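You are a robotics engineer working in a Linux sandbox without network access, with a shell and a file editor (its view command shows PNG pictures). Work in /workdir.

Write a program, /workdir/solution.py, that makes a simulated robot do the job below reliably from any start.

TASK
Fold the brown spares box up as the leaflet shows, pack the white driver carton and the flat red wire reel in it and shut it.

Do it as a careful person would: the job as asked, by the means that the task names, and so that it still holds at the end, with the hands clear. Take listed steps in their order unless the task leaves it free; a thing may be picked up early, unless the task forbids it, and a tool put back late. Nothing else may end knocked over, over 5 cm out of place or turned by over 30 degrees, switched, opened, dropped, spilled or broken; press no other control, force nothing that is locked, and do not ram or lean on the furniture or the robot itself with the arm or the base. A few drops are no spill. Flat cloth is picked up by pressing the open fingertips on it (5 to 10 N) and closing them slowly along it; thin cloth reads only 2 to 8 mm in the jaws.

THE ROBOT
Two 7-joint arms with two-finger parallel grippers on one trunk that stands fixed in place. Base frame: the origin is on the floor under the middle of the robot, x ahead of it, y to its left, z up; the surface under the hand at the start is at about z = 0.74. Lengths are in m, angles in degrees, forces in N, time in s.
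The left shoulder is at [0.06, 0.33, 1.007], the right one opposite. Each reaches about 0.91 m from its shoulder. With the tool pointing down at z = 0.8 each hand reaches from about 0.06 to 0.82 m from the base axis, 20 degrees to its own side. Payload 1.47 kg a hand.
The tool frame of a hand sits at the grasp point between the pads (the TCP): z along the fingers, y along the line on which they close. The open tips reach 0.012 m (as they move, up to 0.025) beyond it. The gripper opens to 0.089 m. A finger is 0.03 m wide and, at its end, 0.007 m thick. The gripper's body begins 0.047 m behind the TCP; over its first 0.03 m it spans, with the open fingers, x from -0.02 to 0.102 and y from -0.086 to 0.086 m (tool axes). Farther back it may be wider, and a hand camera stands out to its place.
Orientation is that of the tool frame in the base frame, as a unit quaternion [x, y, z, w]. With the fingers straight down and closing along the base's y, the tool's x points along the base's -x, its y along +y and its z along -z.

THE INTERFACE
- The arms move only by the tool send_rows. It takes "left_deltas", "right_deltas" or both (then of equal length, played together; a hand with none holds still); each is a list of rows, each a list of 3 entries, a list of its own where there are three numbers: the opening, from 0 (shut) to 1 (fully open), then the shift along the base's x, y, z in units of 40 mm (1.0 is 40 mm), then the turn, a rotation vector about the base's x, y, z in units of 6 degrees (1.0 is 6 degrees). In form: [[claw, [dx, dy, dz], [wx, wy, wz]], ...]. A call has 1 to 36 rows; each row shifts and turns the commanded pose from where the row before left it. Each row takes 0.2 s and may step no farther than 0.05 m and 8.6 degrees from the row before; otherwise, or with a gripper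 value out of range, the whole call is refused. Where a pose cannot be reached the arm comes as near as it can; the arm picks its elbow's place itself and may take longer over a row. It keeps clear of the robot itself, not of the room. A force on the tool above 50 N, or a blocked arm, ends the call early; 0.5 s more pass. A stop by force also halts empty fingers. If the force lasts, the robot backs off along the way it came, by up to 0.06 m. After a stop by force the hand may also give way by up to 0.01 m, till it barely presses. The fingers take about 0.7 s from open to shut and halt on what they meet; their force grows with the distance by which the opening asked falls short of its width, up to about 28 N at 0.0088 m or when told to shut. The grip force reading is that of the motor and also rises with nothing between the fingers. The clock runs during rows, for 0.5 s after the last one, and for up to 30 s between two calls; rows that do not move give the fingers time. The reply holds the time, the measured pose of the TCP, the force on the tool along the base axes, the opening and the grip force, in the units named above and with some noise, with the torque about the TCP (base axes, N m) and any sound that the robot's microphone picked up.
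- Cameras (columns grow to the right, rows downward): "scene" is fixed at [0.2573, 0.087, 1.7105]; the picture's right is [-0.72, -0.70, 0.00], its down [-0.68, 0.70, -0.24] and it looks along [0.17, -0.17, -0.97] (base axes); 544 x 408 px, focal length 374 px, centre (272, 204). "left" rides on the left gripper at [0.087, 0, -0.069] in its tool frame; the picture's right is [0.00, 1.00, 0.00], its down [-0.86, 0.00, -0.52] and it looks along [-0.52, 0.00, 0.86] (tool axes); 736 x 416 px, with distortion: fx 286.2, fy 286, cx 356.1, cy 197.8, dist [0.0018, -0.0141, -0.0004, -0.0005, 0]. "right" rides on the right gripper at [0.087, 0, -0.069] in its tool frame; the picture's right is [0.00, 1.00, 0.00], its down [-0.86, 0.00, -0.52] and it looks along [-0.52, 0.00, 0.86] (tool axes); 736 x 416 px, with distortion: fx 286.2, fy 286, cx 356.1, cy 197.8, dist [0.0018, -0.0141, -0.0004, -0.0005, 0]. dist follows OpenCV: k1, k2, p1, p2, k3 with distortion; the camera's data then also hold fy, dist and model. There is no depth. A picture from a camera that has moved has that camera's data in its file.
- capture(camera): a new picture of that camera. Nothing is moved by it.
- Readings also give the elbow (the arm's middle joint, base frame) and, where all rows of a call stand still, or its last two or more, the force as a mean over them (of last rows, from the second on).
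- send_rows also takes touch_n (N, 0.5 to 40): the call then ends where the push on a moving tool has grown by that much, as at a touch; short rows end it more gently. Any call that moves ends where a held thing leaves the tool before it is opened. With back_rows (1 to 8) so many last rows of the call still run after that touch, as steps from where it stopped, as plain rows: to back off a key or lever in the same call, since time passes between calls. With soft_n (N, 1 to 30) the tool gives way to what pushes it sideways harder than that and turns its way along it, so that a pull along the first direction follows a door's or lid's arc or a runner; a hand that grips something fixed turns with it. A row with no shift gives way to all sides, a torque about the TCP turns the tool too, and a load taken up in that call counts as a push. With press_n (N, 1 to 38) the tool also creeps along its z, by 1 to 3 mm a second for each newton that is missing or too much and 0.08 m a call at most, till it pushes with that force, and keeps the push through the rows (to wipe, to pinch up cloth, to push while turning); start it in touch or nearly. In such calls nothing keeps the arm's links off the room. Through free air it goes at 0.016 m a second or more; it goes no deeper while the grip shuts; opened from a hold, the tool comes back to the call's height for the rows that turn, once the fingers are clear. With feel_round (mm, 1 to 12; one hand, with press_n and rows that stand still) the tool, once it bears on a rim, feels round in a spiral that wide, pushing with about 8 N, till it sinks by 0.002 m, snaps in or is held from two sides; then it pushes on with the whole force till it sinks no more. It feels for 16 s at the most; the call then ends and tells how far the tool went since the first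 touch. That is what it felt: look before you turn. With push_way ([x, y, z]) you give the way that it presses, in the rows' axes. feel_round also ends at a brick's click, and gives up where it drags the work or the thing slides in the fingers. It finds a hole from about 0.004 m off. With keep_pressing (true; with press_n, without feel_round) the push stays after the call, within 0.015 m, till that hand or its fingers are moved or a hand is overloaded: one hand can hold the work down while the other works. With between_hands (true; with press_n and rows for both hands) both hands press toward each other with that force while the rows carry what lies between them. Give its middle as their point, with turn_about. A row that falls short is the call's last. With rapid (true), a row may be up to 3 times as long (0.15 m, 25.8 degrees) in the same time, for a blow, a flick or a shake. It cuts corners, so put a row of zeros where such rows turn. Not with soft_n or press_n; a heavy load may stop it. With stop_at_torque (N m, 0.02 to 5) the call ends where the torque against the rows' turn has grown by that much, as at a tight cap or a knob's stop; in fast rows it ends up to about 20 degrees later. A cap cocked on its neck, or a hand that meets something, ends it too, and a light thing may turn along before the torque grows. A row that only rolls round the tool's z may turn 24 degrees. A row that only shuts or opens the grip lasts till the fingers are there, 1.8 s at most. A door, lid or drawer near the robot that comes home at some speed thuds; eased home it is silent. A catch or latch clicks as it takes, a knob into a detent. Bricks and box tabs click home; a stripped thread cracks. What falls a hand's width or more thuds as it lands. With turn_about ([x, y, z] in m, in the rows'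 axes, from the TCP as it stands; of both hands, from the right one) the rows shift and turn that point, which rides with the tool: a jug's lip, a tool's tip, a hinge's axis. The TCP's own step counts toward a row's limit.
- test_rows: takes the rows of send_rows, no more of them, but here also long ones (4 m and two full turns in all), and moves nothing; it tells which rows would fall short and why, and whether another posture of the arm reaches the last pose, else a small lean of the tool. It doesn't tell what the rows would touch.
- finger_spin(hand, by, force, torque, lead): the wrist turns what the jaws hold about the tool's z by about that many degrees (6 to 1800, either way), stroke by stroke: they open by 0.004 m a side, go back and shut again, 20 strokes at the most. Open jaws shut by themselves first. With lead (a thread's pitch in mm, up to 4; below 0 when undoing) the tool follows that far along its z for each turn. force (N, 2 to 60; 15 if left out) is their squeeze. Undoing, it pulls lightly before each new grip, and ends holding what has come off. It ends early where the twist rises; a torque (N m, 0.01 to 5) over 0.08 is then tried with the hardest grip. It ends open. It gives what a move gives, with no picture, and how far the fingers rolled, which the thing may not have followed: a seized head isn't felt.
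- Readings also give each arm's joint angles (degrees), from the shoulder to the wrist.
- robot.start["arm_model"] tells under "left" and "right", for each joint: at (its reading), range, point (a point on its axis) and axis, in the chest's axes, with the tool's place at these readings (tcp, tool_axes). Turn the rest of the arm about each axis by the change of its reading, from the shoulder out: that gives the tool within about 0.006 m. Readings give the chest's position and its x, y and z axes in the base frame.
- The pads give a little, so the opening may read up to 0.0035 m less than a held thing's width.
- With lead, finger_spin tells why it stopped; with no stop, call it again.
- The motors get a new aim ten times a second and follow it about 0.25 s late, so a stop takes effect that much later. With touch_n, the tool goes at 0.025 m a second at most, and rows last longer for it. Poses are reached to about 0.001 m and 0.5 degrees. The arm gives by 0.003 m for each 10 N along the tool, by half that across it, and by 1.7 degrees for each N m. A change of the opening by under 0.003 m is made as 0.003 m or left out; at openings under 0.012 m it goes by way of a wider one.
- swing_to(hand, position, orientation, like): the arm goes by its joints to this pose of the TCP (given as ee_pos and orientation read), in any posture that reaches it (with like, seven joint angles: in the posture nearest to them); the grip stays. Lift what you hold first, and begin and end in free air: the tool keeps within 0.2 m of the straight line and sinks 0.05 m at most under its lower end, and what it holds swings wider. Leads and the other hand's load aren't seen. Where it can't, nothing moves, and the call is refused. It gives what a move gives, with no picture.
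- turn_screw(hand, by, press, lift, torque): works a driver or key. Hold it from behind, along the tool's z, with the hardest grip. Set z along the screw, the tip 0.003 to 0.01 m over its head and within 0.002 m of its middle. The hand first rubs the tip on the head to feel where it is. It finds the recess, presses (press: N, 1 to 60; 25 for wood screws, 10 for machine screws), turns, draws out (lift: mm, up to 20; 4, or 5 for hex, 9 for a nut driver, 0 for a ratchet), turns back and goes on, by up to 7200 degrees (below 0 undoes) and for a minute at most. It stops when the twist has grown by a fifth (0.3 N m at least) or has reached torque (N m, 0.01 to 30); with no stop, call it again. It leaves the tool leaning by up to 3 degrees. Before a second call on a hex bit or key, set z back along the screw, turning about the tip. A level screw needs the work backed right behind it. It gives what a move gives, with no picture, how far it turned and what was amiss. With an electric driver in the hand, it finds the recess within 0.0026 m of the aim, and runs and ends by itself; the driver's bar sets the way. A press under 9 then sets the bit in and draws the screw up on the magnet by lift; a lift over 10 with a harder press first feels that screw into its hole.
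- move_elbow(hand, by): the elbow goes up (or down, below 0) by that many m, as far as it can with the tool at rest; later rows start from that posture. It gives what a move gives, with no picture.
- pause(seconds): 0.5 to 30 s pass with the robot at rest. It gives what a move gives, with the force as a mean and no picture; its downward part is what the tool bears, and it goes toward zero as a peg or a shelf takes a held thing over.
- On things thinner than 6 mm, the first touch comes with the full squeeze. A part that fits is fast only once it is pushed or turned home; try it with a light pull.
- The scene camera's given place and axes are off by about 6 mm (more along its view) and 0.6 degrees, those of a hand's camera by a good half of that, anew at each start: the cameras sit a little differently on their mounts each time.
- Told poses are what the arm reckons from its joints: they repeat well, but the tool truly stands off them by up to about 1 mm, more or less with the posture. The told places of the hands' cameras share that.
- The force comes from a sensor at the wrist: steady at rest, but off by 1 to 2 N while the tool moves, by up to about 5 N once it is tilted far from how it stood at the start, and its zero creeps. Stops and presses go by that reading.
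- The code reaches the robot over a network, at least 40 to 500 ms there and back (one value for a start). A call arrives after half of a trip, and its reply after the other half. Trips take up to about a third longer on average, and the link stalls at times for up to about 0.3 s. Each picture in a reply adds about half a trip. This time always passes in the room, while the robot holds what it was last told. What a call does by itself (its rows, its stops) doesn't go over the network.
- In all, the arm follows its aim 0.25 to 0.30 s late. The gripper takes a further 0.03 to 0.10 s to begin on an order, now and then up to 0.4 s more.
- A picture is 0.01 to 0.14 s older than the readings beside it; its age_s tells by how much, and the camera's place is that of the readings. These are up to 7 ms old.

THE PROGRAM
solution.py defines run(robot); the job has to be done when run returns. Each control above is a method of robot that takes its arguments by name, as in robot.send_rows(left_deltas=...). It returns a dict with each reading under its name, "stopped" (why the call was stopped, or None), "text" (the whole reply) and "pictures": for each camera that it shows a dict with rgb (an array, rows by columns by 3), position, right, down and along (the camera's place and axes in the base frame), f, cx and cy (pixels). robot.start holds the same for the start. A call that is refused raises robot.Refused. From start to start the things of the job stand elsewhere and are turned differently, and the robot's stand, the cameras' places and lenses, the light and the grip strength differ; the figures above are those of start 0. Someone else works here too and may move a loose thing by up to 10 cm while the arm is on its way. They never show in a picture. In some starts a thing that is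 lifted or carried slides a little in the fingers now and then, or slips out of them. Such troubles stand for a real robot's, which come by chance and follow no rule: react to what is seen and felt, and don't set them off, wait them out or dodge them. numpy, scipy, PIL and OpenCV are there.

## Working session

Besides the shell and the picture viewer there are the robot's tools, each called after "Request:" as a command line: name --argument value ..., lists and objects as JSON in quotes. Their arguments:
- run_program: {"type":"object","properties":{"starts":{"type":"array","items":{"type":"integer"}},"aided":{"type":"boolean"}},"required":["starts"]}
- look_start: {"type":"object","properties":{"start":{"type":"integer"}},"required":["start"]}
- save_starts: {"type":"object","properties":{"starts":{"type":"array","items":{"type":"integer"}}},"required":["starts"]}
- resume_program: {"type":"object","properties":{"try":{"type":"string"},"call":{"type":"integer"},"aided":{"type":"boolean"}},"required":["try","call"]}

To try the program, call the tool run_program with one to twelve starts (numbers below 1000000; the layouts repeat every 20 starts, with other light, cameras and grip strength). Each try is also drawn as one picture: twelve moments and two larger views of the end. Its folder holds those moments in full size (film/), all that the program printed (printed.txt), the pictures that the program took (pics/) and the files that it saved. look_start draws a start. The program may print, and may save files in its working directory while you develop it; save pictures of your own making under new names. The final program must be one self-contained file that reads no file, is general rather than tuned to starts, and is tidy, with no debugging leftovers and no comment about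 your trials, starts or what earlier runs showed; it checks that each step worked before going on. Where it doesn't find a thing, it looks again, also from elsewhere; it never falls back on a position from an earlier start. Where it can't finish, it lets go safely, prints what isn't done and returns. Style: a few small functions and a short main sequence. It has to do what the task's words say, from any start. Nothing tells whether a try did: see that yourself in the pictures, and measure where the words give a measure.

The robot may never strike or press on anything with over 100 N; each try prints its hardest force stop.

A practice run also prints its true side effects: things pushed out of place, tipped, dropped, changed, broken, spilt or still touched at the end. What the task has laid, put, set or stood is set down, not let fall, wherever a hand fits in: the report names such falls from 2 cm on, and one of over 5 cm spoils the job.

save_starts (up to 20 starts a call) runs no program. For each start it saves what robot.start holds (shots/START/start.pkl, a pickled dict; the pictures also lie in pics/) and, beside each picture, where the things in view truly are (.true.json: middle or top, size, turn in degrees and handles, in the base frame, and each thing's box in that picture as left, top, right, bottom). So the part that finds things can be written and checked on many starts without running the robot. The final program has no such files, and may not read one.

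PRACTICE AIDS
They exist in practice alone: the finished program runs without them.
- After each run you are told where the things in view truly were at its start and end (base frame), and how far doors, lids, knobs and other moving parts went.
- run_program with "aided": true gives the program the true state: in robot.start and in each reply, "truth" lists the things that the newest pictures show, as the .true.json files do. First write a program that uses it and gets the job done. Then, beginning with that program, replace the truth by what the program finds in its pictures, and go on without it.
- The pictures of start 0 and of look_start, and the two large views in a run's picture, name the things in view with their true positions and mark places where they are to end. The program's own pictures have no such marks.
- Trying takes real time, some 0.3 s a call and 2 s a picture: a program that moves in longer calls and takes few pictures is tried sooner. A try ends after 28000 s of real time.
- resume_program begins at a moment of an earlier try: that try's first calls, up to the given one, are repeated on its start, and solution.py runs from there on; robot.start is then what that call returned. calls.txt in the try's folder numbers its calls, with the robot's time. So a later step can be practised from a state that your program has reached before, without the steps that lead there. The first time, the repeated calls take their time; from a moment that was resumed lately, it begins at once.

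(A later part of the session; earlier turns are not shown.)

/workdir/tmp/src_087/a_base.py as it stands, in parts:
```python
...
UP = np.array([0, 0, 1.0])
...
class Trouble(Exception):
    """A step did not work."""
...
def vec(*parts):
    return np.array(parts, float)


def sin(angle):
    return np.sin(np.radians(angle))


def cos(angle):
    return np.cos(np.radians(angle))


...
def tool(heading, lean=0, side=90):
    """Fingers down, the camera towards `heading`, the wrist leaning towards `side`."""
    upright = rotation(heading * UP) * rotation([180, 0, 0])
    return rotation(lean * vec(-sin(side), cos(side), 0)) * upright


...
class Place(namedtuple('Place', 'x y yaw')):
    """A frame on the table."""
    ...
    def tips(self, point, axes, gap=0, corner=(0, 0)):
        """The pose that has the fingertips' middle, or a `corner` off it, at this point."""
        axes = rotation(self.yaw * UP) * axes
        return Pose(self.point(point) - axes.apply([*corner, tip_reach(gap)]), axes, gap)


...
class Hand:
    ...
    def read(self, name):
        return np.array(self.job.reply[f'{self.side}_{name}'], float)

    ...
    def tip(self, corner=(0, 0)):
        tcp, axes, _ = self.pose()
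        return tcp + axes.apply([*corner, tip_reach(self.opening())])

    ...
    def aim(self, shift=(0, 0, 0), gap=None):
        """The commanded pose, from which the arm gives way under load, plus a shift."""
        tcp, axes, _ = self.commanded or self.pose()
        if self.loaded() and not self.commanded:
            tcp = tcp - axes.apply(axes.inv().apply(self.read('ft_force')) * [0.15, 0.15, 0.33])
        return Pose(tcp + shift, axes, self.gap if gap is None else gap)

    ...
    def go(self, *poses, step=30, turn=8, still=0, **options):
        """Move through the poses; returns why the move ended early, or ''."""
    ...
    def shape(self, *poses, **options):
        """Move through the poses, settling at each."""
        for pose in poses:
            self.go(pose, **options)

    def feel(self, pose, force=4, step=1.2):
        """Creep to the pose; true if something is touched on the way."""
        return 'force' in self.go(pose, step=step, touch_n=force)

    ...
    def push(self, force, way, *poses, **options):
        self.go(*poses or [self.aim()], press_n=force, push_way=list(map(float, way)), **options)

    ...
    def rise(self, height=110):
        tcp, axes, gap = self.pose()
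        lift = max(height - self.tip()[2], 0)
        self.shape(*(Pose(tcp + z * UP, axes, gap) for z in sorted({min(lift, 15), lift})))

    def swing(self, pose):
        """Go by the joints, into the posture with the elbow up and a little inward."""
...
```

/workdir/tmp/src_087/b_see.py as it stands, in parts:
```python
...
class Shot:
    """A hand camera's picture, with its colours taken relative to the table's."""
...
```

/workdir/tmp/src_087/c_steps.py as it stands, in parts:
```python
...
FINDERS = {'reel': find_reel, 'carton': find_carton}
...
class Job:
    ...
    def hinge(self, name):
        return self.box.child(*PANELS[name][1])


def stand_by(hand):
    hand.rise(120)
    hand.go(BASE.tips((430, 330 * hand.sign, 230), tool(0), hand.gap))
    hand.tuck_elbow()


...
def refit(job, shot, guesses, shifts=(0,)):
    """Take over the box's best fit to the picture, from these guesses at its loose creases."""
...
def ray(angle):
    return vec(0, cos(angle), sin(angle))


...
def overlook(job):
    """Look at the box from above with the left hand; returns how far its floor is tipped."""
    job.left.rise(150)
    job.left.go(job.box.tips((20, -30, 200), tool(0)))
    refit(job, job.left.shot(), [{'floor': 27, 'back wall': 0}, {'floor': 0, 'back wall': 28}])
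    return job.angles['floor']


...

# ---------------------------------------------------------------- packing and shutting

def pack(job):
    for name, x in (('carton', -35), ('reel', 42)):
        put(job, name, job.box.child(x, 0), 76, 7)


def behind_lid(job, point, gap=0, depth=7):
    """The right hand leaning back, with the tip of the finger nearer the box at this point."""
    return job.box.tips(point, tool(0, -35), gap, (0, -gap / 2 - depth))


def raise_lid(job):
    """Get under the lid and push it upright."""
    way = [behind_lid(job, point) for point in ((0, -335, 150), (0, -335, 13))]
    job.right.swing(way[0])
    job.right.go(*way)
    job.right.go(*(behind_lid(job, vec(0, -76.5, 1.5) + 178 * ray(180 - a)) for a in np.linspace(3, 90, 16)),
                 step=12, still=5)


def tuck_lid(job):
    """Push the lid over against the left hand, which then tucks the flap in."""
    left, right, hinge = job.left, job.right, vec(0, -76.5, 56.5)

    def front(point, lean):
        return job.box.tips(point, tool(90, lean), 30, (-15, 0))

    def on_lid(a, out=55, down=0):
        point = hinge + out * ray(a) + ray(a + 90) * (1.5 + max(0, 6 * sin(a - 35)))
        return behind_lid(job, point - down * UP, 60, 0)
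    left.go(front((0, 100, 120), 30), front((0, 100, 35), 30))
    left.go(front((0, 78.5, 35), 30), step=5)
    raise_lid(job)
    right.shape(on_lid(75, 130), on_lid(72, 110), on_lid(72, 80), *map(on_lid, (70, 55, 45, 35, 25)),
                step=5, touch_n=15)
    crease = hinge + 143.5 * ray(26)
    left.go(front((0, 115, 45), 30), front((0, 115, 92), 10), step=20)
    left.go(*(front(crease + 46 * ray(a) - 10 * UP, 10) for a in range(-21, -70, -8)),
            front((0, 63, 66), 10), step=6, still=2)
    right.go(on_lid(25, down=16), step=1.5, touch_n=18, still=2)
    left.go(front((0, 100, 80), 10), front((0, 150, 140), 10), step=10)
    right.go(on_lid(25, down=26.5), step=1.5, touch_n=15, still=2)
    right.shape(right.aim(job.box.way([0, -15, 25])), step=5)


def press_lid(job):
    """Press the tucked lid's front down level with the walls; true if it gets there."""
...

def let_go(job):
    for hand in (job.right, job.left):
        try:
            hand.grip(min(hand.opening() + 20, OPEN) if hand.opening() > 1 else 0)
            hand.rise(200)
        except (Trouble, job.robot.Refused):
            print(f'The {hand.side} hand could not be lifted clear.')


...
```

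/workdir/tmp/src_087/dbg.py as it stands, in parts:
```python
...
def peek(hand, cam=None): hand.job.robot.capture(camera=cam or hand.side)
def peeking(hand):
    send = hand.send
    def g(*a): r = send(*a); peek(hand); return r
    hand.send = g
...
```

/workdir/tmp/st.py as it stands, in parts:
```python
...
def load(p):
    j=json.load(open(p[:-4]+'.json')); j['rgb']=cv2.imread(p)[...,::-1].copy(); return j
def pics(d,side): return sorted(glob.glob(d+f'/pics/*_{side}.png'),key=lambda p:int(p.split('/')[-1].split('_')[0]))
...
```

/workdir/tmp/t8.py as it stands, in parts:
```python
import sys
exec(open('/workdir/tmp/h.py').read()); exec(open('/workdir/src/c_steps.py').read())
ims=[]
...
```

```bash
cd /workdir && python3 - <<'E'
p='src/c_steps.py'; s=open(p).read()
a=s.index('def behind_lid('); b=s.index('def let_go(')
new='''def behind_lid(job, point, gap=0, depth=7):
    """The right hand leaning back, with the tip of the finger nearer the box at this point."""
    return job.box.tips(point, tool(0, -35), gap, (0, -gap / 2 - depth))


def on_lid(job, angle, out=55, down=0):
    """The right hand with one finger on the lid, open by this angle, and one behind the back wall."""
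    point = LID_HINGE + out * ray(angle) + ray(angle + 90) * (1.5 + max(0, 6 * sin(angle - 35)))
    return behind_lid(job, point - down * UP, 60, 0)


def push_lid_over(job):
    """Bring the back wall upright and the lid over the box; a creased lid is pushed low down."""
    hand = job.right
    if job.angles['lid'] > 20:
        way = [behind_lid(job, point, 60, 0) for point in ((0, -240, 150), (0, -220, 68), (0, -65, 68))]
        over = []
    else:
        arc = [vec(0, -76.5, 1.5) + 178 * ray(180 - a) for a in np.linspace(3, 90, 16)]
        way = [behind_lid(job, point) for point in ((0, -335, 150), (0, -335, 13), *arc)]
        over = [(75, 130), (72, 110), (72, 80), (70, 55), (55, 55), (45, 55), (35, 55)]
    hand.swing(way[0])
    hand.go(*way[:2])
    hand.go(*way[2:], step=12, still=5)
    job.angles.update(SPRUNG)
    hand.shape(*(on_lid(job, *spot) for spot in (*over, (25, 55))), step=5, touch_n=15)


def sink_lid(job, down):
    """Press the lid down, and again if it catches."""
    for _ in range(3):
        if not job.right.go(on_lid(job, 25, down=down), step=1.5, touch_n=18, still=2):
            return


def tuck_lid(job):
    """Push the lid over against the left hand, which then tucks the flap in."""
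    left, crease = job.left, LID_HINGE + 143.5 * ray(26)

    def front(point, lean):
        return job.box.tips(point, tool(90, lean), 30, (-15, 0))
    left.go(front((0, 100, 120), 30), front((0, 100, 35), 30))
    left.go(front((0, 78.5, 35), 30), step=5)
    push_lid_over(job)
    left.go(front((0, 115, 45), 30), front((0, 115, 92), 10), step=20)
    left.go(*(front(crease + 46 * ray(a) - 10 * UP, 10) for a in range(-21, -70, -8)),
            front((0, 63, 66), 10), step=6, still=2)
    sink_lid(job, 16)
    left.go(front((0, 100, 80), 10), front((0, 150, 140), 10), step=10)
    sink_lid(job, 26.5)
    job.right.shape(job.right.aim(job.box.way([0, -15, 25])), step=5)


def looks_shut(job):
    """With both hands off it, the box has a shut box's outline and hides its contents."""
    stand_by(job.right)
    job.left.go(job.box.tips((-20, 0, 220), tool(0, 20, 180)))
    shot = job.left.shot()
    refit(job, shot, [SHUT, SPRUNG], (0, 20))
    covered = not any(find(shot) for find in FINDERS.values())
    return covered and job.angles['back wall'] + job.angles['lid'] > 172


def press_lid(job):
    """Press the tucked lid's front down level with the walls; true if it gets there."""
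    def at(z):
        return job.box.tips((0, 45, z), tool(0))
    job.left.go(at(120), at(80))
    job.left.feel(at(57), 12)
    level = job.left.tip()[2] < 62
    job.left.rise()
    return level


def shut_lid(job):
    overlook(job)
    for _ in range(4):
        tuck_lid(job)
        if looks_shut(job) and press_lid(job):
            return
    raise Trouble('the lid does not stay shut')


'''
s=s[:a]+new+s[b:]
s=s.replace('''# ---------------------------------------------------------------- packing and shutting

''','''# ---------------------------------------------------------------- packing and shutting

LID_HINGE = vec(0, -76.5, 56.5)
SHUT = {'back wall': 88, 'lid': 90}
SPRUNG = {'back wall': 50, 'lid': 45}  # where a lid that was not tucked in comes to rest


''')
open(p,'w').write(s)
E
./ex 087_start6063 14 518 <<'E'
R.gap=60
print(looks_shut(job))
peeking(R)
tuck_lid(job)
print(looks_shut(job), press_lid(job))
E
cat > tmp/chk.py <<'E'
import sys; sys.argv=['x']; exec(open('/workdir/tmp/st.py').read().split("if __name__")[0])
for d in sorted(glob.glob('/workdir/runs/07[89]*')+glob.glob('/workdir/runs/080*')+glob.glob('/workdir/runs/08[67]*')):
    P=pics(d,'left'); r=[]
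    for p in P[-2:]:
        s=Shot(load(p),np.zeros(6)); r.append([int(bool(f(s))) for f in FINDERS.values()])
    print(d[-4:],r,end='; ')
E
python3 tmp/chk.py
```

```text
087_start6063 call 518
5000 [[1, 1], [0, 0]]; 5021 [[1, 1], [0, 0]]; 5042 [[1, 1], [0, 0]]; 5063 [[1, 1], [0, 0]]; 5084 [[1, 1], [0, 0]]; 5105 [[1, 1], [0, 0]]; 5126 [[1, 1], [0, 0]]; 5147 [[1, 1], [0, 0]]; 5168 [[1, 1], [0, 0]]; 5189 [[1, 1], [0, 0]]; 5210 [[1, 1], [0, 0]]; 5231 [[1, 1], [0, 0]]; 5252 [[1, 1], [0, 0]]; 5273 [[1, 1], [0, 0]]; 5294 [[1, 1], [1, 1]]; 5315 [[1, 1], [0, 0]]; 5336 [[1, 1], [0, 0]]; 5357 [[1, 1], [0, 0]]; 5378 [[1, 1], [1, 1]]; 5399 [[1, 1], [0, 0]]; 6168 [[1, 1], [0, 0]]; 6210 [[1, 1], [0, 0]]; 6252 [[1, 1], [0, 0]]; 6294 [[1, 1], [0, 0]]; 6315 [[1, 1], [0, 0]]; 6378 [[1, 1], [0, 0]]; 6000 [[1, 1], [0, 0]]; 6021 [[1, 1], [0, 0]]; 6042 [[1, 1], [0, 0]]; 6063 [[1, 1], [1, 1]]; 6084 [[1, 1], [0, 0]]; 6105 [[1, 1], [0, 0]]; 6126 [[1, 1], [0, 0]]; 
```

Request:
resume_program --try "087_start6063" --call 518 --aided true

```text
start 6063: the program ran to its end; ended at 1104 s after 37 calls; force stops 0; side effects: none; picture: runs/098_start6063/film.png
truly, at the start (base frame, m): brown spares box middle [0.41, -0.131, 0.741], turned -179.0 degrees; white driver carton middle [0.314, 0.166, 0.748], turned 118.0 degrees; brown spares box inside top [0.41, -0.133, 0.743], turned -179.0 degrees; flat red wire reel middle [0.443, 0.146, 0.748], turned -95.0 degrees; blue workshop t-shirt middle [0.578, 0.358, 0.784], its own corners (two of the hem, then the upper outer ends) [[0.672, 0.366, 0.744], [0.568, 0.339, 0.742], [0.658, 0.487, 0.752], [0.647, 0.298, 0.741]], the middle of its top edge [0.467, 0.39, 0.744], 12% lying open; brown spares box back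 wall middle [0.412, -0.236, 0.741], turned to -0.0 degrees (shut 90.0, open 0.0); brown spares box inner wall middle [0.407, 0.034, 0.741], turned to -0.0 degrees (shut 90.0, open 0.0); box leaflet middle [0.669, -0.206, 0.873], turned -87.0 degrees; brown spares box left back ear middle [0.531, -0.231, 0.741], turned to 0.0 degrees (shut 90.0, open 0.0); brown spares box left side middle [0.529, -0.129, 0.741], turned to -0.0 degrees (shut 90.0, open 0.0); brown spares box wall top middle [0.407, 0.004, 0.741], turned to -0.0 degrees (shut 90.0, open 0.0); brown spares box right back ear middle [0.293, -0.236, 0.741], turned to 0.0 degrees (shut 90.0, open 0.0); brown spares box right side middle [0.291, -0.134, 0.741], turned to -0.0 degrees (shut 90.0, open 0.0); brown spares box lid middle [0.414, -0.335, 0.741], turned to 0.0 degrees (shut 90.0, open 0.0); brown spares box front wall middle [0.408, -0.027, 0.741], turned to -0.0 degrees (shut 90.0, open 0.0); brown spares box left lid wing middle [0.522, -0.336, 0.741], turned to 0.0 degrees (shut 90.0, open 0.0)
truly, at the end (base frame, m): brown spares box middle [0.395, 0.112, 0.741], turned -180.0 degrees; brown spares box wall top middle [0.395, 0.185, 0.797], turned to 89.5 degrees (shut 90.0, open 0.0); brown spares box lid middle [0.395, 0.104, 0.797], turned to 91.9 degrees (shut 90.0, open 0.0); brown spares box lid flap middle [0.395, 0.177, 0.774], turned to 87.8 degrees (shut 90.0, open 0.0); brown spares box inner wall middle [0.395, 0.181, 0.769], turned to 89.8 degrees (shut 90.0, open 0.0); brown spares box front wall middle [0.395, 0.188, 0.769], turned to 89.5 degrees (shut 90.0, open 0.0); brown spares box left lid wing middle [0.482, 0.108, 0.776], turned to 88.0 degrees (shut 90.0, open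 0.0); brown spares box right lid wing middle [0.307, 0.108, 0.776], turned to 88.0 degrees (shut 90.0, open 0.0); brown spares box left side middle [0.487, 0.112, 0.769], turned to 89.2 degrees (shut 90.0, open 0.0); brown spares box right side middle [0.303, 0.112, 0.769], turned to 89.2 degrees (shut 90.0, open 0.0); brown spares box back wall middle [0.395, 0.034, 0.769], turned to 87.7 degrees (shut 90.0, open 0.0); brown spares box left back ear middle [0.457, 0.038, 0.769], turned to 89.5 degrees (shut 90.0, open 0.0); blue workshop t-shirt middle [0.578, 0.357, 0.783], its own corners (two of the hem, then the upper outer ends) [[0.672, 0.366, 0.744], [0.568, 0.339, 0.742], [0.658, 0.487, 0.752], [0.647, 0.298, 0.741]], the middle of its top edge [0.467, 0.39, 0.744], 12% lying open; box leaflet middle [0.669, -0.206, 0.873], turned -87.0 degrees
truly, parts that move: brown spares box back wall turns from 90 (shut) to 0 (open) degrees: -0 at the start, -0 to 90.4 on the way, 87.7 at the end; brown spares box inner wall turns from 90 (shut) to 0 (open) degrees: -0 at the start, -0 to 89.8 on the way, 89.8 at the end; brown spares box left back ear turns from 90 (shut) to 0 (open) degrees: 0 at the start, 0 to 90.1 on the way, 89.5 at the end; brown spares box left side turns from 90 (shut) to 0 (open) degrees: -0 at the start, -0 to 89.2 on the way, 89.2 at the end; brown spares box wall top turns from 90 (shut) to 0 (open) degrees: -0 at the start, -0 to 89.5 on the way, 89.5 at the end; brown spares box right back ear turns from 90 (shut) to 0 (open) degrees: 0 at the start, 0 to 89.8 on the way, 89.4 at the end; brown spares box right side turns from 90 (shut) to 0 (open) degrees: -0 at the start, -0 to 89.2 on the way, 89.2 at the end; brown spares box lid turns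 from 90 (shut) to 0 (open) degrees: 0 at the start, 0 to 91.9 on the way, 91.9 at the end
```

```bash
cd /workdir && ./lf 098 70 200 | sed 's/fw=8[0-9] //; s/nw=8[0-9] //'
```

```text
== runs/098_start6063
519 rise<stand_by r [ 33.5 -439.1 231. ] F[ 0.3 -0.3 -0.3] g60.0 X-440
520 stand_by<looks_shut r [ 35.2 -439.1 230.1] F[ 0.5 -0.4 0.2] g60.0 X-440
521 looks_shut<exp l [-20. -0.7 219.7] F[-0.8 1.4 -0.6] g0.0
522 shot<looks_shut l [-19.9 -0.2 219.4] F[-0.8 1.3 -0.4] g0.0
523 shot<looks_shut TRUE bw=51 l=48 fl=48 box(394,110,0.0)
* fit_box (393.9,109.7,-0.1) 440 bw=89 l=91
* fit_box (394.0,109.7,-0.1) 652 bw=89 l=91
* fit_box (393.2,109.5,-0.1) 1160 bw=55 l=43
* fit_box (393.2,109.6,-0.2) 1158 bw=55 l=42
False
524 tuck_lid<exp l [ -0.4 114.2 28.6] F[-1.1 1.8 -1.1] g30.0
525 tuck_lid<exp l [-0.5 92.1 28.4] F[-1.3 1.4 -0.8] g30.0
526 swing<push_lid_over r [ 0.1 -264.7 132.9] F[ 0.7 -0.3 0.2] g60.0 X-461 q[ 24 -15 -13 151 44 46 -21]
527 push_lid_over<tuck_lid r [ -0.5 -244.5 50.6] F[ 0.3 -0.6 0. ] g60.0 X-421
528 push_lid_over<tuck_lid TRUE bw=50 l=48 fl=48 box(394,110,0.0)
529 push_lid_over<tuck_lid r [ 0.6 -90.2 50.7] F[ 0.5 -1.7 0.7] g60.0 X-345
530 push_lid_over<tuck_lid TRUE bw=86 l=59 fl=48 box(394,111,0.0)
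531 push_lid_over<tuck_lid r [ -0.6 -51.2 64.4] F[ 0.6 -1.7 -0.1] g60.0 X-331
532 push_lid_over<tuck_lid TRUE bw=90 l=64 fl=48 box(394,110,0.0)
533 tuck_lid<exp l [ -0.1 131.3 90.1] F[-0.6 1.2 -1.4] g30.0
534 tuck_lid<exp l [-0.1 77.1 63.3] F[-0.7 3. -2.1] g30.0
535 sink_lid<tuck_lid r [ 0.5 -51.5 52.9] F[-0.5 -1.9 8.3] g61.6 X-324
536 sink_lid<tuck_lid TRUE bw=86 l=78 fl=105 box(395,112,0.0)
537 tuck_lid<exp l [ -0.2 104.6 74.3] F[-0.8 1.1 -1.2] g30.0 STOP the held thing left the tool; the commanded
538 tuck_lid<exp l [ -0. 164.6 137.6] F[-0.7 1.2 -0.8] g30.0
539 sink_lid<tuck_lid r [ 0.4 -50.8 41.4] F[1.2 0.2 3.1] g60.4 X-318
540 sink_lid<tuck_lid TRUE bw=88 l=90 fl=89 box(395,112,0.0)
541 tuck_lid<exp r [ 0.6 -66.3 64.8] F[ 0.6 -0.4 0.1] g60.0 X-339
542 tuck_lid<exp TRUE bw=88 l=91 fl=89 box(395,112,0.0)
543 rise<stand_by r [ -0.1 -66.8 79.8] F[ 0.7 -0.8 0.1] g60.0 X-347
544 rise<stand_by TRUE bw=88 l=91 fl=89 box(395,112,0.0)
545 rise<stand_by r [ 1. -66.1 120.5] F[ 0.5 -0.7 0.1] g60.0 X-369
546 rise<stand_by TRUE bw=88 l=91 fl=89 box(395,112,0.0)
547 stand_by<looks_shut r [ 38.3 -440. 230. ] F[ 0.4 -0.1 0.1] g60.0 X-467 q[ 15 -20 -14 133 -5 67 4]
548 stand_by<looks_shut TRUE bw=88 l=91 fl=89 box(395,112,0.0)
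549 looks_shut<exp l [-20.6 0. 219.3] F[-0.8 2. -0.6] g0.0
550 shot<looks_shut l [-20.2 0.1 219. ] F[-0.6 1.4 -0.8] g0.0
551 shot<looks_shut TRUE bw=88 l=91 fl=89 box(395,112,0.0)
* fit_box (394.5,111.0,-0.3) 696 bw=85 l=93
* fit_box (394.5,111.2,-0.3) 913 bw=85 l=93
* fit_box (394.6,111.2,-0.3) 501 bw=47 l=43
* fit_box (394.6,111.2,-0.2) 501 bw=46 l=42
552 press_lid<exp l [-0.1 45.5 79.9] F[-0.5 0.9 -0.9] g0.0
553 feel<press_lid l [ 0.1 45.5 58.3] F[-0.4 1.4 0.9] g0.0
554 rise<press_lid l [-0.3 45.2 73. ] F[-0.4 1.3 -1.1] g0.0
555 rise<press_lid l [ -0.3 46.3 110.4] F[-0.3 1.5 -1.3] g0.0
True True
The box is folded, packed and shut.
```

```bash
cd /workdir && grep -n -E "capture|swing|pause|elbow" runs/087_start6021/calls.txt | awk -F'[: ]' '$2>90 && $2<260 {printf "%s%s ", $2, substr($5,1,2)}'; echo; sed -n '105,150p' runs/087_start6021/calls.txt | awk '{printf "%s:%s%.1f ", $1, $4=="send_rows"?"":substr($4,1,3), $2-p; p=$2}'; echo; grep -l "limit" runs/0[67]*/printed.txt runs/08*/printed.txt; for f in $(grep -l "pry.*limit\|push<pry.*STOP" runs/0[67]*/printed.txt); do echo $f; grep -B9 -A2 -m1 "pry.*limit" $f | cut -c1-170; done | head -80
```

```text
95ca 98sw 100mo 103sw 106ca 108ca 111mo 122ca 138sw 140mo 143sw 146ca 148ca 151mo 162ca 176pa 182ca 189ca 200ca 213ca 227pa 233ca 241ca 250ca 
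105:169.3 106:cap0.2 107:1.1 108:cap0.2 109:1.9 110:1.9 111:mov1.1 112:0.9 113:3.4 114:4.3 115:3.1 116:2.5 117:2.6 118:1.7 119:2.4 120:0.9 121:1.0 122:cap0.2 123:1.9 124:1.5 125:2.0 126:2.3 127:2.7 128:1.1 129:1.2 130:1.8 131:0.9 132:2.2 133:1.7 134:1.0 135:2.1 136:1.0 137:1.3 138:swi1.9 139:1.7 140:mov1.1 141:0.9 142:1.4 143:swi1.7 144:2.6 145:0.9 146:cap0.2 147:1.1 148:cap0.2 149:2.0 150:1.9 
runs/063_start11/printed.txt
runs/063_start2/printed.txt
runs/068_start5/printed.txt
runs/070_start417/printed.txt
runs/070_start711/printed.txt
runs/075_start906/printed.txt
runs/081_start5378/printed.txt
runs/085_start5294/printed.txt
runs/068_start5/printed.txt
   390 shot<look TRUE bw=27 fw=90 iw=90.3 fs=89 fl=61 ns=89 wt=89.0 box(376,77,0.0, tilt 27)
 * fit_box (376.6,85.9,-0.5) 486 f=28
 * fit_angle near wing -1.5
 * fit_box (376.5,85.9,-0.5) 491 nw=-2 f=28
   391 fold_panel<fold_wings r [-154.9 -210.7 119.6] F[-0.2 -0.2 -0.2] g0.0
   392 pry<fold_panel r [-156.3 -209.8 25.3] F[-0.3 -0. -0.1] g0.0
   393 feel<lower r [-155.3 -210.2 6.8] F[ 0.1 -0.3 0.3] g0.0
   394 feel<pry r [-155.5 -209.1 0.2] F[-0.2 -0.3 0.2] g0.0 STOP touch
   395 pry<fold_panel r [-149.3 -209.5 0.5] F[-0.3 0.2 -0.1] g0.0 STOP touch
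   396 pry<fold_panel r [-148.7 -209.8 0.3] F[-0.2 -0.2 0.3] g0.0 STOP the force on the tool passed its limit at 50
Trying again: the right arm ran into something.
   397 grip<let_go r [-148.9 -209.9 0.2] F[0.2 0.1 0.7] g0.0
runs/075_start906/printed.txt
 * fit_box (414.7,-111.1,-19.8) 570 
 * fit_angle near side 1.5
 * fit_box (414.8,-111.1,-19.8) 573 ns=2
   139 fold_panel<fold_near_side r [-167.5 19.9 120.1] F[0.1 0.3 0.4] g0.0
   140 pry<fold_panel r [-166.8 20.5 25. ] F[0.2 0.4 0.7] g0.0
   141 feel<lower r [-167.4 19.9 6.4] F[0.3 0.4 0.3] g0.0
   142 feel<pry r [-168.2 19.9 -0.3] F[0.1 0.7 0.6] g0.0 STOP touch
   143 pry<fold_panel r [-161.1 20.3 0.5] F[0.3 0.4 0.8] g0.0 STOP touch
   144 pry<fold_panel r [-160.7 20. -0.4] F[-3.3 -0.8 1.6] g0.0
   145 push<pry r [-159.9 20. -0.2] F[0.1 0.3 0.7] g0.0 STOP the force on the tool passed its limit at 50
Trouble: the right arm ran into something.
   146 grip<let_go r [-159.9 19.9 -0.3] F[0.3 0.2 0.5] g0.0
```

```bash
cd /workdir && grep -B14 -A3 "limit" runs/085_start5294/printed.txt | cut -c1-150; echo; for f in runs/07[05]*/printed.txt runs/08[15]*/printed.txt; do grep -m1 -A7 "fold_panel<fold_near_side r \[-1[67]" $f | tail -5 | sed 's/.* r //; s/ g0.0//; s/ X-[0-9]*//; s/STOP touch/T/; s/STOP the force.*/LIM/' | awk -F'[][]' '{split($2,a," "); printf "x%s z%s F[%s]%s | ", a[1],a[3],$4,$5}'; echo; done | cut -c1-210 | head -30
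```

```text
   117 rise<fold_panel r [ 53.5 -113.6 229.8] F[-0.9 0. 0.3] g0.0 X-478 q[ 21 -22 -18 133 -7 67 6]
   118 fold_panel<fold_near_side r [-111.6 19.8 169.4] F[-0.7 -0. 0.2] g0.0 X-465
   119 rise<look r [-110.8 19.6 170. ] F[-0.8 0.2 0.2] g0.0 X-465
   120 shot<look r [-110.8 19.6 169.9] F[-0.6 -0.2 0.2] g0.0 X-465
   121 shot<look TRUE box(415,-208,-18.0)
 * fit_box (413.1,-209.0,-18.0) 584 
 * fit_angle near side 0.0
 * fit_box (413.1,-209.0,-18.0) 584 
   122 fold_panel<fold_near_side r [-167.7 19.4 120. ] F[-0.8 -0.2 0. ] g0.0 X-467 q[ 32 -34 11 161 8 52 54]
   123 pry<fold_panel r [-167.6 20.5 25.4] F[-0.8 -0.4 0. ] g0.0 X-410
   124 feel<lower r [-167.2 20.3 6.9] F[-0.7 -0. 0.4] g0.0 X-397
   125 feel<pry r [-167.8 20. 0.2] F[-0.5 -0.4 0.1] g0.0 X-392 STOP touch
   126 pry<fold_panel r [-159.7 19.3 0. ] F[-2.7 0.5 0.3] g0.0 X-393 STOP touch
   127 pry<fold_panel r [-159.6 19.3 0. ] F[-5.4 -1. 1.2] g0.0 X-393
   128 push<pry r [-155.8 18.5 0.7] F[-0.5 -0.2 0.1] g0.0 X-395 STOP the force on the tool passed its limit at 50
Trouble: the right arm ran into something.
   129 grip<let_go r [-157.4 18.3 0.1] F[-0.5 -0.3 0.2] g0.0 X-395
   130 rise<let_go r [-158.1 17.6 15.3] F[-0.5 -0.5 -0.1] g0.0 X-405

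x-168.8 z0.2 F[ 0.1 -0.6 0.1] T | x-160.5 z0.5 F[-0.1 -0.8 0.1] T | x-159.8 z0.8 F[-3. 0.8 0.5] | x-155.4 z0.7 F[-13.5 -1. 5. ] | x-134.2 z43.1 F[-7.6 -2.6 3.5] | 
x-167.6 z-0.4 F[-0. 0.4 0.1] T | x-159.9 z0.8 F[0.3 0. 0. ] T | x-159.7 z-0.5 F[-4.3 -0.5 3.8] | x-155.6 z-0.1 F[-13.6 -1.7 6.3] | x-134.7 z41.8 F[-8.9 -3.6 5.2] | 
x-167. z0.3 F[ 0.3 0.1 -0.1] T | x-160.7 z1.1 F[ 0.2 -0.2 -0.1] T | x-160.3 z0.1 F[-4.9 1.1 4. ] | x-157.1 z0.2 F[-13.3 0.3 6.3] | x-135.9 z42. F[-10.3 -4.7 7.1] | 
x-167.5 z0.5 F[-0.2 0.2 0. ] T | x-159.9 z1.2 F[ 0. 0.1 -0.2] T | x-159.3 z0.3 F[-3.5 0.7 3.2] | x-156.7 z0.3 F[-13.6 -0.3 7.5] | x-136.2 z42. F[-9.5 -3.3 4.9] | 
x-167.5 z0. F[-0.4 0.3 0.3] T | x-159.4 z1. F[-0.3 0. 0.3] T | x-158.9 z0.2 F[-5.3 0.8 3.3] | x-156. z0.2 F[-13.4 -0.8 5.2] | x-135.5 z42.2 F[-8.5 -3.3 4.4] | 
x-167.2 z0.4 F[ 0.2 -0.5 0.1] T | x-161.2 z1.3 F[ 0.3 -0.5 0.2] T | x-160. z0.4 F[-2.5 0.2 1.2] | x-156. z0.2 F[-13. -2. 2.8] | x-134.8 z43.2 F[-8.7 -4.4 5.5] | 
x-166.8 z-0.2 F[0.4 0. 0.4] T | x-162.4 z0.2 F[ 0.4 0. -0.1] T | x-162.4 z-0.2 F[-3.3 -0.7 2.7] | x-162.1 z0. F[-13.7 -2.4 7.2] | x-114.5 z42.2 F[0.1 0.3 0.1] | 
x-168. z0.2 F[ 0.4 -0.1 0.3] T | x-162.5 z1.2 F[ 0.3 -0.5 0.3] T | x-162.3 z0. F[-5.3 -0. 3.7] | x-158.6 z0.1 F[-13.8 -1.6 7.3] | x-138.2 z41.7 F[-9.1 -3.4 6. ] | 
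x-167.9 z0.3 F[ 0.3 0.1 -0.3] T | x-161.2 z0.9 F[ 0. 0.1 -0.1] T | x-160.9 z0. F[-3.9 0.3 0.2] | x-155.3 z0.1 F[-12.9 -1.3 2.5] | x-134. z43.7 F[-6.8 -1.5 3. ] | 
x-167.5 z0.2 F[-0.2 -0.2 0.3] T | x-162.3 z1.1 F[-0.2 -0.4 0.4] T | x-162. z0.1 F[-4.4 0.2 3.9] | x-160.3 z0.4 F[-14. -1.1 7.7] | x-139.8 z41.7 F[-9.3 -3.7 4.7] | 
x-168.2 z-0.3 F[0.1 0.7 0.6] T | x-161.1 z0.5 F[0.3 0.4 0.8] T | x-160.7 z-0.4 F[-3.3 -0.8 1.6] | x-159.9 z-0.2 F[0.1 0.3 0.7] LIM | x z F[] | 
x-167.3 z0.3 F[-1. -0.3 0.2] T | x-159.8 z0.9 F[-0.7 -0.1 0.1] T | x-159.1 z0.1 F[-5. 0.9 1.5] | x-154.6 z0.3 F[-12.3 -1.3 2.6] | x-134.4 z42.6 F[-8.4 -2.9 3.8] | 
x-168.3 z0.1 F[-0.2 0. -0.7] T | x-161.1 z0.8 F[-0.3 0.1 -0.3] T | x-160.5 z-0.1 F[-4.4 1.5 1.2] | x-158.3 z0.2 F[ 0.3 -0.9 0.2] LIM | x z F[] | 
x-167.8 z0.2 F[-0.5 -0.4 0.1] T | x-159.7 z0. F[-2.7 0.5 0.3] T | x-159.6 z0. F[-5.4 -1. 1.2] | x-155.8 z0.7 F[-0.5 -0.2 0.1] LIM | x z F[] | 
x-167.8 z0.1 F[-0.6 -0.1 -0.3] T | x-160.6 z0.6 F[-0. -0.2 -0.8] T | x-160.4 z0. F[-5.5 1.6 1.6] | x-157. z0.1 F[-14. 0.5 5.2] | x-135.8 z43.1 F[-9. -3.9 4.8] | 
```

```bash
cd /workdir && ./ex 085_start5294 2 127 <<'E'
R.gap=0; L.pressing=True
job.box=Place(413.1,-209.0,-18.0); hinge=job.hinge('near side'); inward=hinge.way([-1,0,0]); sag=1.4*inward[0]*UP
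peek(R)
for k in range(6):
    R.go(R.aim(0.5*inward+sag/5), still=2)
peek(R)
R.push(14, inward, still=5)
peek(R)
R.push(14, inward, *(R.aim(hinge.way([cos(a) - 1, 0, sin(a)]) * 55) for a in np.linspace(0, 50, 17)[1:]))
peek(R)
E
```

```text
085_start5294 call 127
```

Request:
resume_program --try "085_start5294" --call 127 --aided true

```text
start 5294: the program ran to its end; ended at 205 s after 12 calls; force stops 0; side effects: spares box is still touched; picture: runs/099_start5294/film.png
truly, at the start (base frame, m): brown spares box middle [0.413, -0.205, 0.741], turned 162.0 degrees; white driver carton middle [0.363, 0.183, 0.748], turned -96.0 degrees; brown spares box inside top [0.412, -0.207, 0.743], turned 162.0 degrees; flat red wire reel middle [0.469, 0.17, 0.748], turned -57.0 degrees; brown spares box inner wall middle [0.463, -0.047, 0.741], turned to -0.0 degrees (shut 90.0, open 0.0); brown spares box back wall middle [0.381, -0.304, 0.741], turned to -0.0 degrees (shut 90.0, open 0.0); brown spares box wall top middle [0.454, -0.076, 0.741], turned to -0.0 degrees (shut 90.0, open 0.0); brown spares box right side middle [0.299, -0.169, 0.741], turned to -0.0 degrees (shut 90.0, open 0.0); brown spares box right back ear middle [0.268, -0.267, 0.741], turned to 0.0 degrees (shut 90.0, open 0.0); brown spares box front wall middle [0.444, -0.106, 0.741], turned to -0.0 degrees (shut 90.0, open 0.0); brown spares box left side middle [0.526, -0.241, 0.741], turned to -0.0 degrees (shut 90.0, open 0.0); brown spares box right front ear middle [0.33, -0.071, 0.741], turned to -0.0 degrees (shut 90.0, open 0.0); brown spares box left back ear middle [0.495, -0.339, 0.741], turned to 0.0 degrees (shut 90.0, open 0.0); brown spares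 box lid middle [0.351, -0.399, 0.741], turned to 0.0 degrees (shut 90.0, open 0.0); blue workshop t-shirt middle [0.578, 0.358, 0.784], its own corners (two of the hem, then the upper outer ends) [[0.672, 0.366, 0.744], [0.568, 0.339, 0.742], [0.658, 0.487, 0.752], [0.647, 0.298, 0.741]], the middle of its top edge [0.467, 0.39, 0.744], 12% lying open; brown spares box right lid wing middle [0.247, -0.369, 0.741], turned to 0.0 degrees (shut 90.0, open 0.0)
truly, at the end (base frame, m): brown spares box middle [0.421, -0.211, 0.741], turned 163.0 degrees; white driver carton middle [0.325, 0.333, 0.748], turned 179.0 degrees; brown spares box inside top [0.42, -0.213, 0.743], turned 163.0 degrees; flat red wire reel middle [0.324, 0.45, 0.748], turned -48.0 degrees; brown spares box front wall middle [0.452, -0.111, 0.741], turned to 0.1 degrees (shut 90.0, open 0.0); brown spares box wall top middle [0.461, -0.082, 0.742], turned to -0.0 degrees (shut 90.0, open 0.0); brown spares box right side middle [0.307, -0.176, 0.745], turned to 7.5 degrees (shut 90.0, open 0.0); brown spares box inner wall middle [0.47, -0.053, 0.742], turned to -0.0 degrees (shut 90.0, open 0.0); brown spares box right front ear middle [0.338, -0.078, 0.745], turned to 0.0 degrees (shut 90.0, open 0.0); brown spares box left front ear middle [0.565, -0.148, 0.742], turned to 0.0 degrees (shut 90.0, open 0.0); brown spares box right back ear middle [0.277, -0.274, 0.745], turned to -0.0 degrees (shut 90.0, open 0.0); brown spares box left side middle [0.535, -0.246, 0.742], turned to 0.0 degrees (shut 90.0, open 0.0); brown spares box back wall middle [0.39, -0.311, 0.741], turned to -0.0 degrees (shut 90.0, open 0.0); brown spares box left back ear middle [0.504, -0.344, 0.742], turned to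 -0.0 degrees (shut 90.0, open 0.0); brown spares box right lid wing middle [0.257, -0.377, 0.741], turned to 0.0 degrees (shut 90.0, open 0.0); box leaflet middle [0.692, -0.173, 0.873], turned -85.0 degrees
truly, parts that move: brown spares box inner wall turns from 90 (shut) to 0 (open) degrees: -0 at the start, -0 to -0 on the way, -0 at the end; brown spares box back wall turns from 90 (shut) to 0 (open) degrees: -0 at the start, -0 to -0 on the way, -0 at the end; brown spares box wall top turns from 90 (shut) to 0 (open) degrees: -0 at the start, -0 to -0 on the way, -0 at the end; brown spares box right side turns from 90 (shut) to 0 (open) degrees: -0 at the start, -0 to 7.5 on the way, 7.5 at the end; brown spares box right back ear turns from 90 (shut) to 0 (open) degrees: 0 at the start, 0 to 0 on the way, -0 at the end; brown spares box front wall turns from 90 (shut) to 0 (open) degrees: -0 at the start, -0 to 0.1 on the way, 0.1 at the end; brown spares box left side turns from 90 (shut) to 0 (open) degrees: -0 at the start, -0 to -0 on the way, 0 at the end; brown spares box right front ear turns from 90 (shut) to 0 (open) degrees: -0 at the start, -0 to -0 on the way, 0 at the end
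```

```bash
cd /workdir && ./lf 099 70 200; for f in runs/07[05]*/printed.txt runs/08[15]*/printed.txt; do awk '/#STEP 2 /{p=1} /#STEP 3 /{p=0} /#STEP 4 /{p=1; printf " || "} /#STEP 5 /{p=0} p && /shot<look TRUE/ {match($0,/box\([^)]*\)/); printf "%s ", substr($0,RSTART+3,RLENGTH-3)}' $f; echo; done
```

```text
== runs/099_start5294
128 exp TRUE box(415,-208,-18.0)
129 exp r [ 267.8 -141.9 0.4] F[-6. 1.3 0.5] g0.0 X-394
130 exp r [ 267.9 -141.8 0.4] F[-5.8 0.9 0.2] g0.0 X-394
131 exp r [ 268.2 -142.4 0.7] F[-6.3 1.3 0. ] g0.0 X-394
132 exp r [ 268.3 -142.4 0.7] F[-5.9 1.4 0.2] g0.0 X-394
133 exp r [ 268.5 -142.9 0.9] F[-7.9 1.2 0.3] g0.0 X-394
134 exp r [ 268.6 -142.9 0.9] F[-7.5 0.9 0.1] g0.0 X-394
135 exp TRUE box(417,-209,-18.0)
136 push<exp r [ 271.3 -145.1 0.5] F[-11.6 2.3 0.4] g0.0 X-394
137 exp TRUE box(420,-211,-17.0)
138 push<exp r [ 310.5 -155.5 44.7] F[-0.8 -0.1 -0.1] g0.0 X-420
139 exp TRUE ns=8 box(421,-211,-17.0)
The box is folded, packed and shut.
(415,-208,-18.0) (422,-212,-17.0)  || (401,26,0.0) (401,24,-1.0) 
(406,-37,-2.0) (413,-39,-1.0)  || (389,17,0.0) (390,16,-1.0) 
(455,-241,-11.0) (462,-245,-10.0)  || (434,4,0.0) (435,2,-1.0) 
(411,-124,11.0) (418,-126,12.0)  || (389,1,0.0) (389,0,0.0) 
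(411,-172,-16.0) (417,-176,-15.0) (417,-176,-15.0)  || (374,24,0.0) (375,23,-1.0) 
(404,-116,-25.0) (411,-120,-25.0)  || (398,19,0.0) (398,17,-1.0) 
(539,-303,25.0) (542,-304,25.0) (543,-304,25.0)  || (466,16,0.0) (467,14,-1.0) 
(403,-147,1.0) (410,-150,2.0)  || (365,2,0.0) (366,0,0.0) 
(404,-116,-26.0) (411,-120,-25.0)  || (398,18,0.0) (398,16,-1.0) 
(412,-125,11.0) (418,-126,12.0)  || (381,3,0.0) (382,1,-1.0) 
(415,-110,-20.0) (419,-114,-19.0) (426,-118,-19.0)  || (390,21,0.0) (391,18,0.0) 
(415,-208,-18.0) (422,-212,-17.0)  || (394,28,0.0) (394,26,-1.0) 
(411,-124,11.0) (417,-128,11.0) (424,-130,12.0) (425,-131,13.0)  || (386,-2,0.0) (386,-4,-1.0) 
(415,-208,-18.0) (421,-215,-18.0) (427,-219,-17.0)  || (395,28,0.0) (394,25,-1.0) 
(411,-124,11.0) (418,-126,12.0)  || (382,13,0.0) (382,11,-1.0) 
```

```bash
cd /workdir && ./ex 085_start5294 2 128 <<'E'
print('STOP', job.reply['stopped'])
print('\n'.join(l for l in job.reply['text'].split('\n') if 'joint' not in l and 'chest' not in l))
E
grep -B12 "^   117 " runs/085_start5294/printed.txt | cut -c1-140
```

```text
085_start5294 call 128
 * fit_box (412.9,-205.6,-17.8) 1193 
 * fit_box (412.9,-205.6,-17.8) 1196 
#STEP 2 fold_near_side 107 {"goal": [393.0, 28.0, 0.0], "box": [412.9411450037373, -205.59636714034002, -17.782632037808625], "angles": {}, 
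   108 rise<stand_by r [ 440.1 -179.6 309.7] F[-1.3 -0.5 -0.2] g0.0 X-476 q[ 22 -36 4 142 -13 48 34]
   109 stand_by<fold_near_side r [ 429.1 -331.2 229.8] F[-0.9 0.1 0.4] g0.0 X-478 q[ 21 -22 -18 133 -7 67 6]
   110 tuck_elbow<stand_by r [ 429.1 -330.7 229.8] F[-0.9 0.1 -0.2] g0.0 X-478 q[ 21 -22 -18 133 -7 67 6]
   111 rise<hold_down l [440. 179.9 310.3] F[1. 0.2 0.7] g0.0
   112 hold_down<fold_near_side l [ 432.4 -146.1 70.4] F[-0.1 0.7 0. ] g0.0
   113 feel<lower l [ 431.8 -146.5 15. ] F[-0.2 0.7 -0.3] g0.0
   114 feel<hold_down l [ 432.5 -146.8 5.4] F[-0.2 0.9 0.9] g0.0 STOP touch
   115 hold_down<fold_near_side l [ 433.6 -148.3 3.8] F[-6.2 7.6 26.1] g0.0
   116 push<hold_down l [ 434.3 -149.2 3.6] F[-9.2 10.6 36.2] g0.0
   117 rise<fold_panel r [ 53.5 -113.6 229.8] F[-0.9 0. 0.3] g0.0 X-478 q[ 21 -22 -18 133 -7 67 6]
```

Request:
resume_program --try "085_start5294" --call 128

```text
start 5294: the program ran to its end; ended at 192 s after 0 calls; force stops 1, the hardest at 50 N; side effects: spares box is still touched; picture: runs/100_start5294/film.png
truly, at the start (base frame, m): brown spares box middle [0.413, -0.205, 0.741], turned 162.0 degrees; white driver carton middle [0.363, 0.183, 0.748], turned -96.0 degrees; brown spares box inside top [0.412, -0.207, 0.743], turned 162.0 degrees; flat red wire reel middle [0.469, 0.17, 0.748], turned -57.0 degrees; brown spares box inner wall middle [0.463, -0.047, 0.741], turned to -0.0 degrees (shut 90.0, open 0.0); brown spares box back wall middle [0.381, -0.304, 0.741], turned to -0.0 degrees (shut 90.0, open 0.0); brown spares box wall top middle [0.454, -0.076, 0.741], turned to -0.0 degrees (shut 90.0, open 0.0); brown spares box right side middle [0.299, -0.169, 0.741], turned to -0.0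 degrees (shut 90.0, open 0.0); brown spares box right back ear middle [0.268, -0.267, 0.741], turned to 0.0 degrees (shut 90.0, open 0.0); brown spares box front wall middle [0.444, -0.106, 0.741], turned to -0.0 degrees (shut 90.0, open 0.0); brown spares box left side middle [0.526, -0.241, 0.741], turned to -0.0 degrees (shut 90.0, open 0.0); brown spares box right front ear middle [0.33, -0.071, 0.741], turned to -0.0 degrees (shut 90.0, open 0.0); brown spares box left back ear middle [0.495, -0.339, 0.741], turned to 0.0 degrees (shut 90.0, open 0.0); brown spares box lid middle [0.351, -0.399, 0.741], turned to 0.0 degrees (shut 90.0, open 0.0); blue workshop t-shirt middle [0.578, 0.358, 0.784], its own corners (two of the hem, then the upper outer ends) [[0.672, 0.366, 0.744], [0.568, 0.339, 0.742], [0.658, 0.487, 0.752], [0.647, 0.298, 0.741]], the middle of its top edge [0.467, 0.39, 0.744], 12% lying open; brown spares box right lid wing middle [0.247, -0.369, 0.741], turned to 0.0 degrees (shut 90.0, open 0.0)
truly, at the end (base frame, m): brown spares box middle [0.419, -0.21, 0.741], turned 163.0 degrees; white driver carton middle [0.325, 0.333, 0.748], turned 179.0 degrees; brown spares box inside top [0.418, -0.212, 0.743], turned 163.0 degrees; flat red wire reel middle [0.324, 0.45, 0.748], turned -48.0 degrees; brown spares box front wall middle [0.45, -0.111, 0.742], turned to 0.0 degrees (shut 90.0, open 0.0); brown spares box right side middle [0.305, -0.175, 0.741], turned to -0.0 degrees (shut 90.0, open 0.0); brown spares box wall top middle [0.459, -0.081, 0.742], turned to -0.0 degrees (shut 90.0, open 0.0); brown spares box inner wall middle [0.468, -0.052, 0.742], turned to -0.0 degrees (shut 90.0, open 0.0); brown spares box right front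 ear middle [0.336, -0.077, 0.742], turned to 0.0 degrees (shut 90.0, open 0.0); brown spares box left front ear middle [0.563, -0.148, 0.742], turned to 0.0 degrees (shut 90.0, open 0.0); brown spares box right back ear middle [0.275, -0.273, 0.742], turned to 0.0 degrees (shut 90.0, open 0.0); brown spares box left side middle [0.532, -0.246, 0.742], turned to 0.0 degrees (shut 90.0, open 0.0); brown spares box back wall middle [0.388, -0.31, 0.742], turned to -0.0 degrees (shut 90.0, open 0.0); brown spares box left back ear middle [0.502, -0.344, 0.742], turned to 0.0 degrees (shut 90.0, open 0.0); brown spares box right lid wing middle [0.254, -0.375, 0.742], turned to 0.0 degrees (shut 90.0, open 0.0); box leaflet middle [0.692, -0.173, 0.873], turned -85.0 degrees
truly, parts that move: brown spares box inner wall turns from 90 (shut) to 0 (open) degrees: -0 at the start, -0 to -0 on the way, -0 at the end; brown spares box back wall turns from 90 (shut) to 0 (open) degrees: -0 at the start, -0 to -0 on the way, -0 at the end; brown spares box wall top turns from 90 (shut) to 0 (open) degrees: -0 at the start, -0 to -0 on the way, -0 at the end; brown spares box right side turns from 90 (shut) to 0 (open) degrees: -0 at the start, -0 to -0 on the way, -0 at the end; brown spares box right back ear turns from 90 (shut) to 0 (open) degrees: 0 at the start, 0 to 0 on the way, 0 at the end; brown spares box front wall turns from 90 (shut) to 0 (open) degrees: -0 at the start, -0 to -0 on the way, 0 at the end; brown spares box left side turns from 90 (shut) to 0 (open) degrees: -0 at the start, -0 to -0 on the way, 0 at the end; brown spares box right front ear turns from 90 (shut) to 0 (open) degrees: -0 at the start, -0 to -0 on the way, 0 at the end
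```

```bash
cd /workdir && ./lf 100 30 300
```

```text
== runs/100_start5294
STOP stopped in row 5 (left hand): the force on the tool passed its limit at 50 N (the readings are from after the stop); the commanded pose is now the measured one
time_s: 192.4
left_ee_pos: [0.4415, -0.1393, 0.7654]
left_orientation: [0.951, -0.151, -0.035, 0.268]
left_ft_force: [0.2, -0.4, 2.2]
left_ft_torque: [-0.15, 0.08, -0.01]
left_opening: 0.0004
left_gripper_force: 0.3
left_elbow: [0.2291, 0.1959, 1.212]
right_ee_pos: [0.2708, -0.1432, 0.7649]
right_orientation: [0.988, -0.157, -0.005, 0.002]
right_ft_force: [-0.5, 0.0, 0.1]
right_ft_torque: [-0.02, -0.1, 0.0]
right_opening: 0.0
right_gripper_force: 22.4
right_elbow: [0.0618, -0.3142, 1.3039]
stops so far: 1, the hardest at 50 N
stopped in row 5 (left hand): the force on the tool passed its limit at 50 N (the readings are from after the stop); the commanded pose is now the measured one
The box is folded, packed and shut.
```

```bash
cd /workdir && cat > tmp/e3.txt <<'E'
R.gap=0; L.pressing=True
job.box=Place(413.1,-209.0,-18.0); hinge=job.hinge('near side'); inward=hinge.way([-1,0,0]); sag=1.4*inward[0]*UP
def lf(): print('      L', L.read('ft_force'), L.tip())
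lf()
E
(cat tmp/e3.txt; cat <<'E'
R.push(9, inward, R.aim(sag), step=0.3, still=1); lf()
R.push(14, inward, still=5); lf()
peek(R)
R.push(14, inward, *(R.aim(hinge.way([cos(a) - 1, 0, sin(a)]) * 55) for a in np.linspace(0, 50, 17)[1:])); lf()
peek(R)
E
) | ./ex 085_start5294 2 127
```

```text
085_start5294 call 127
```

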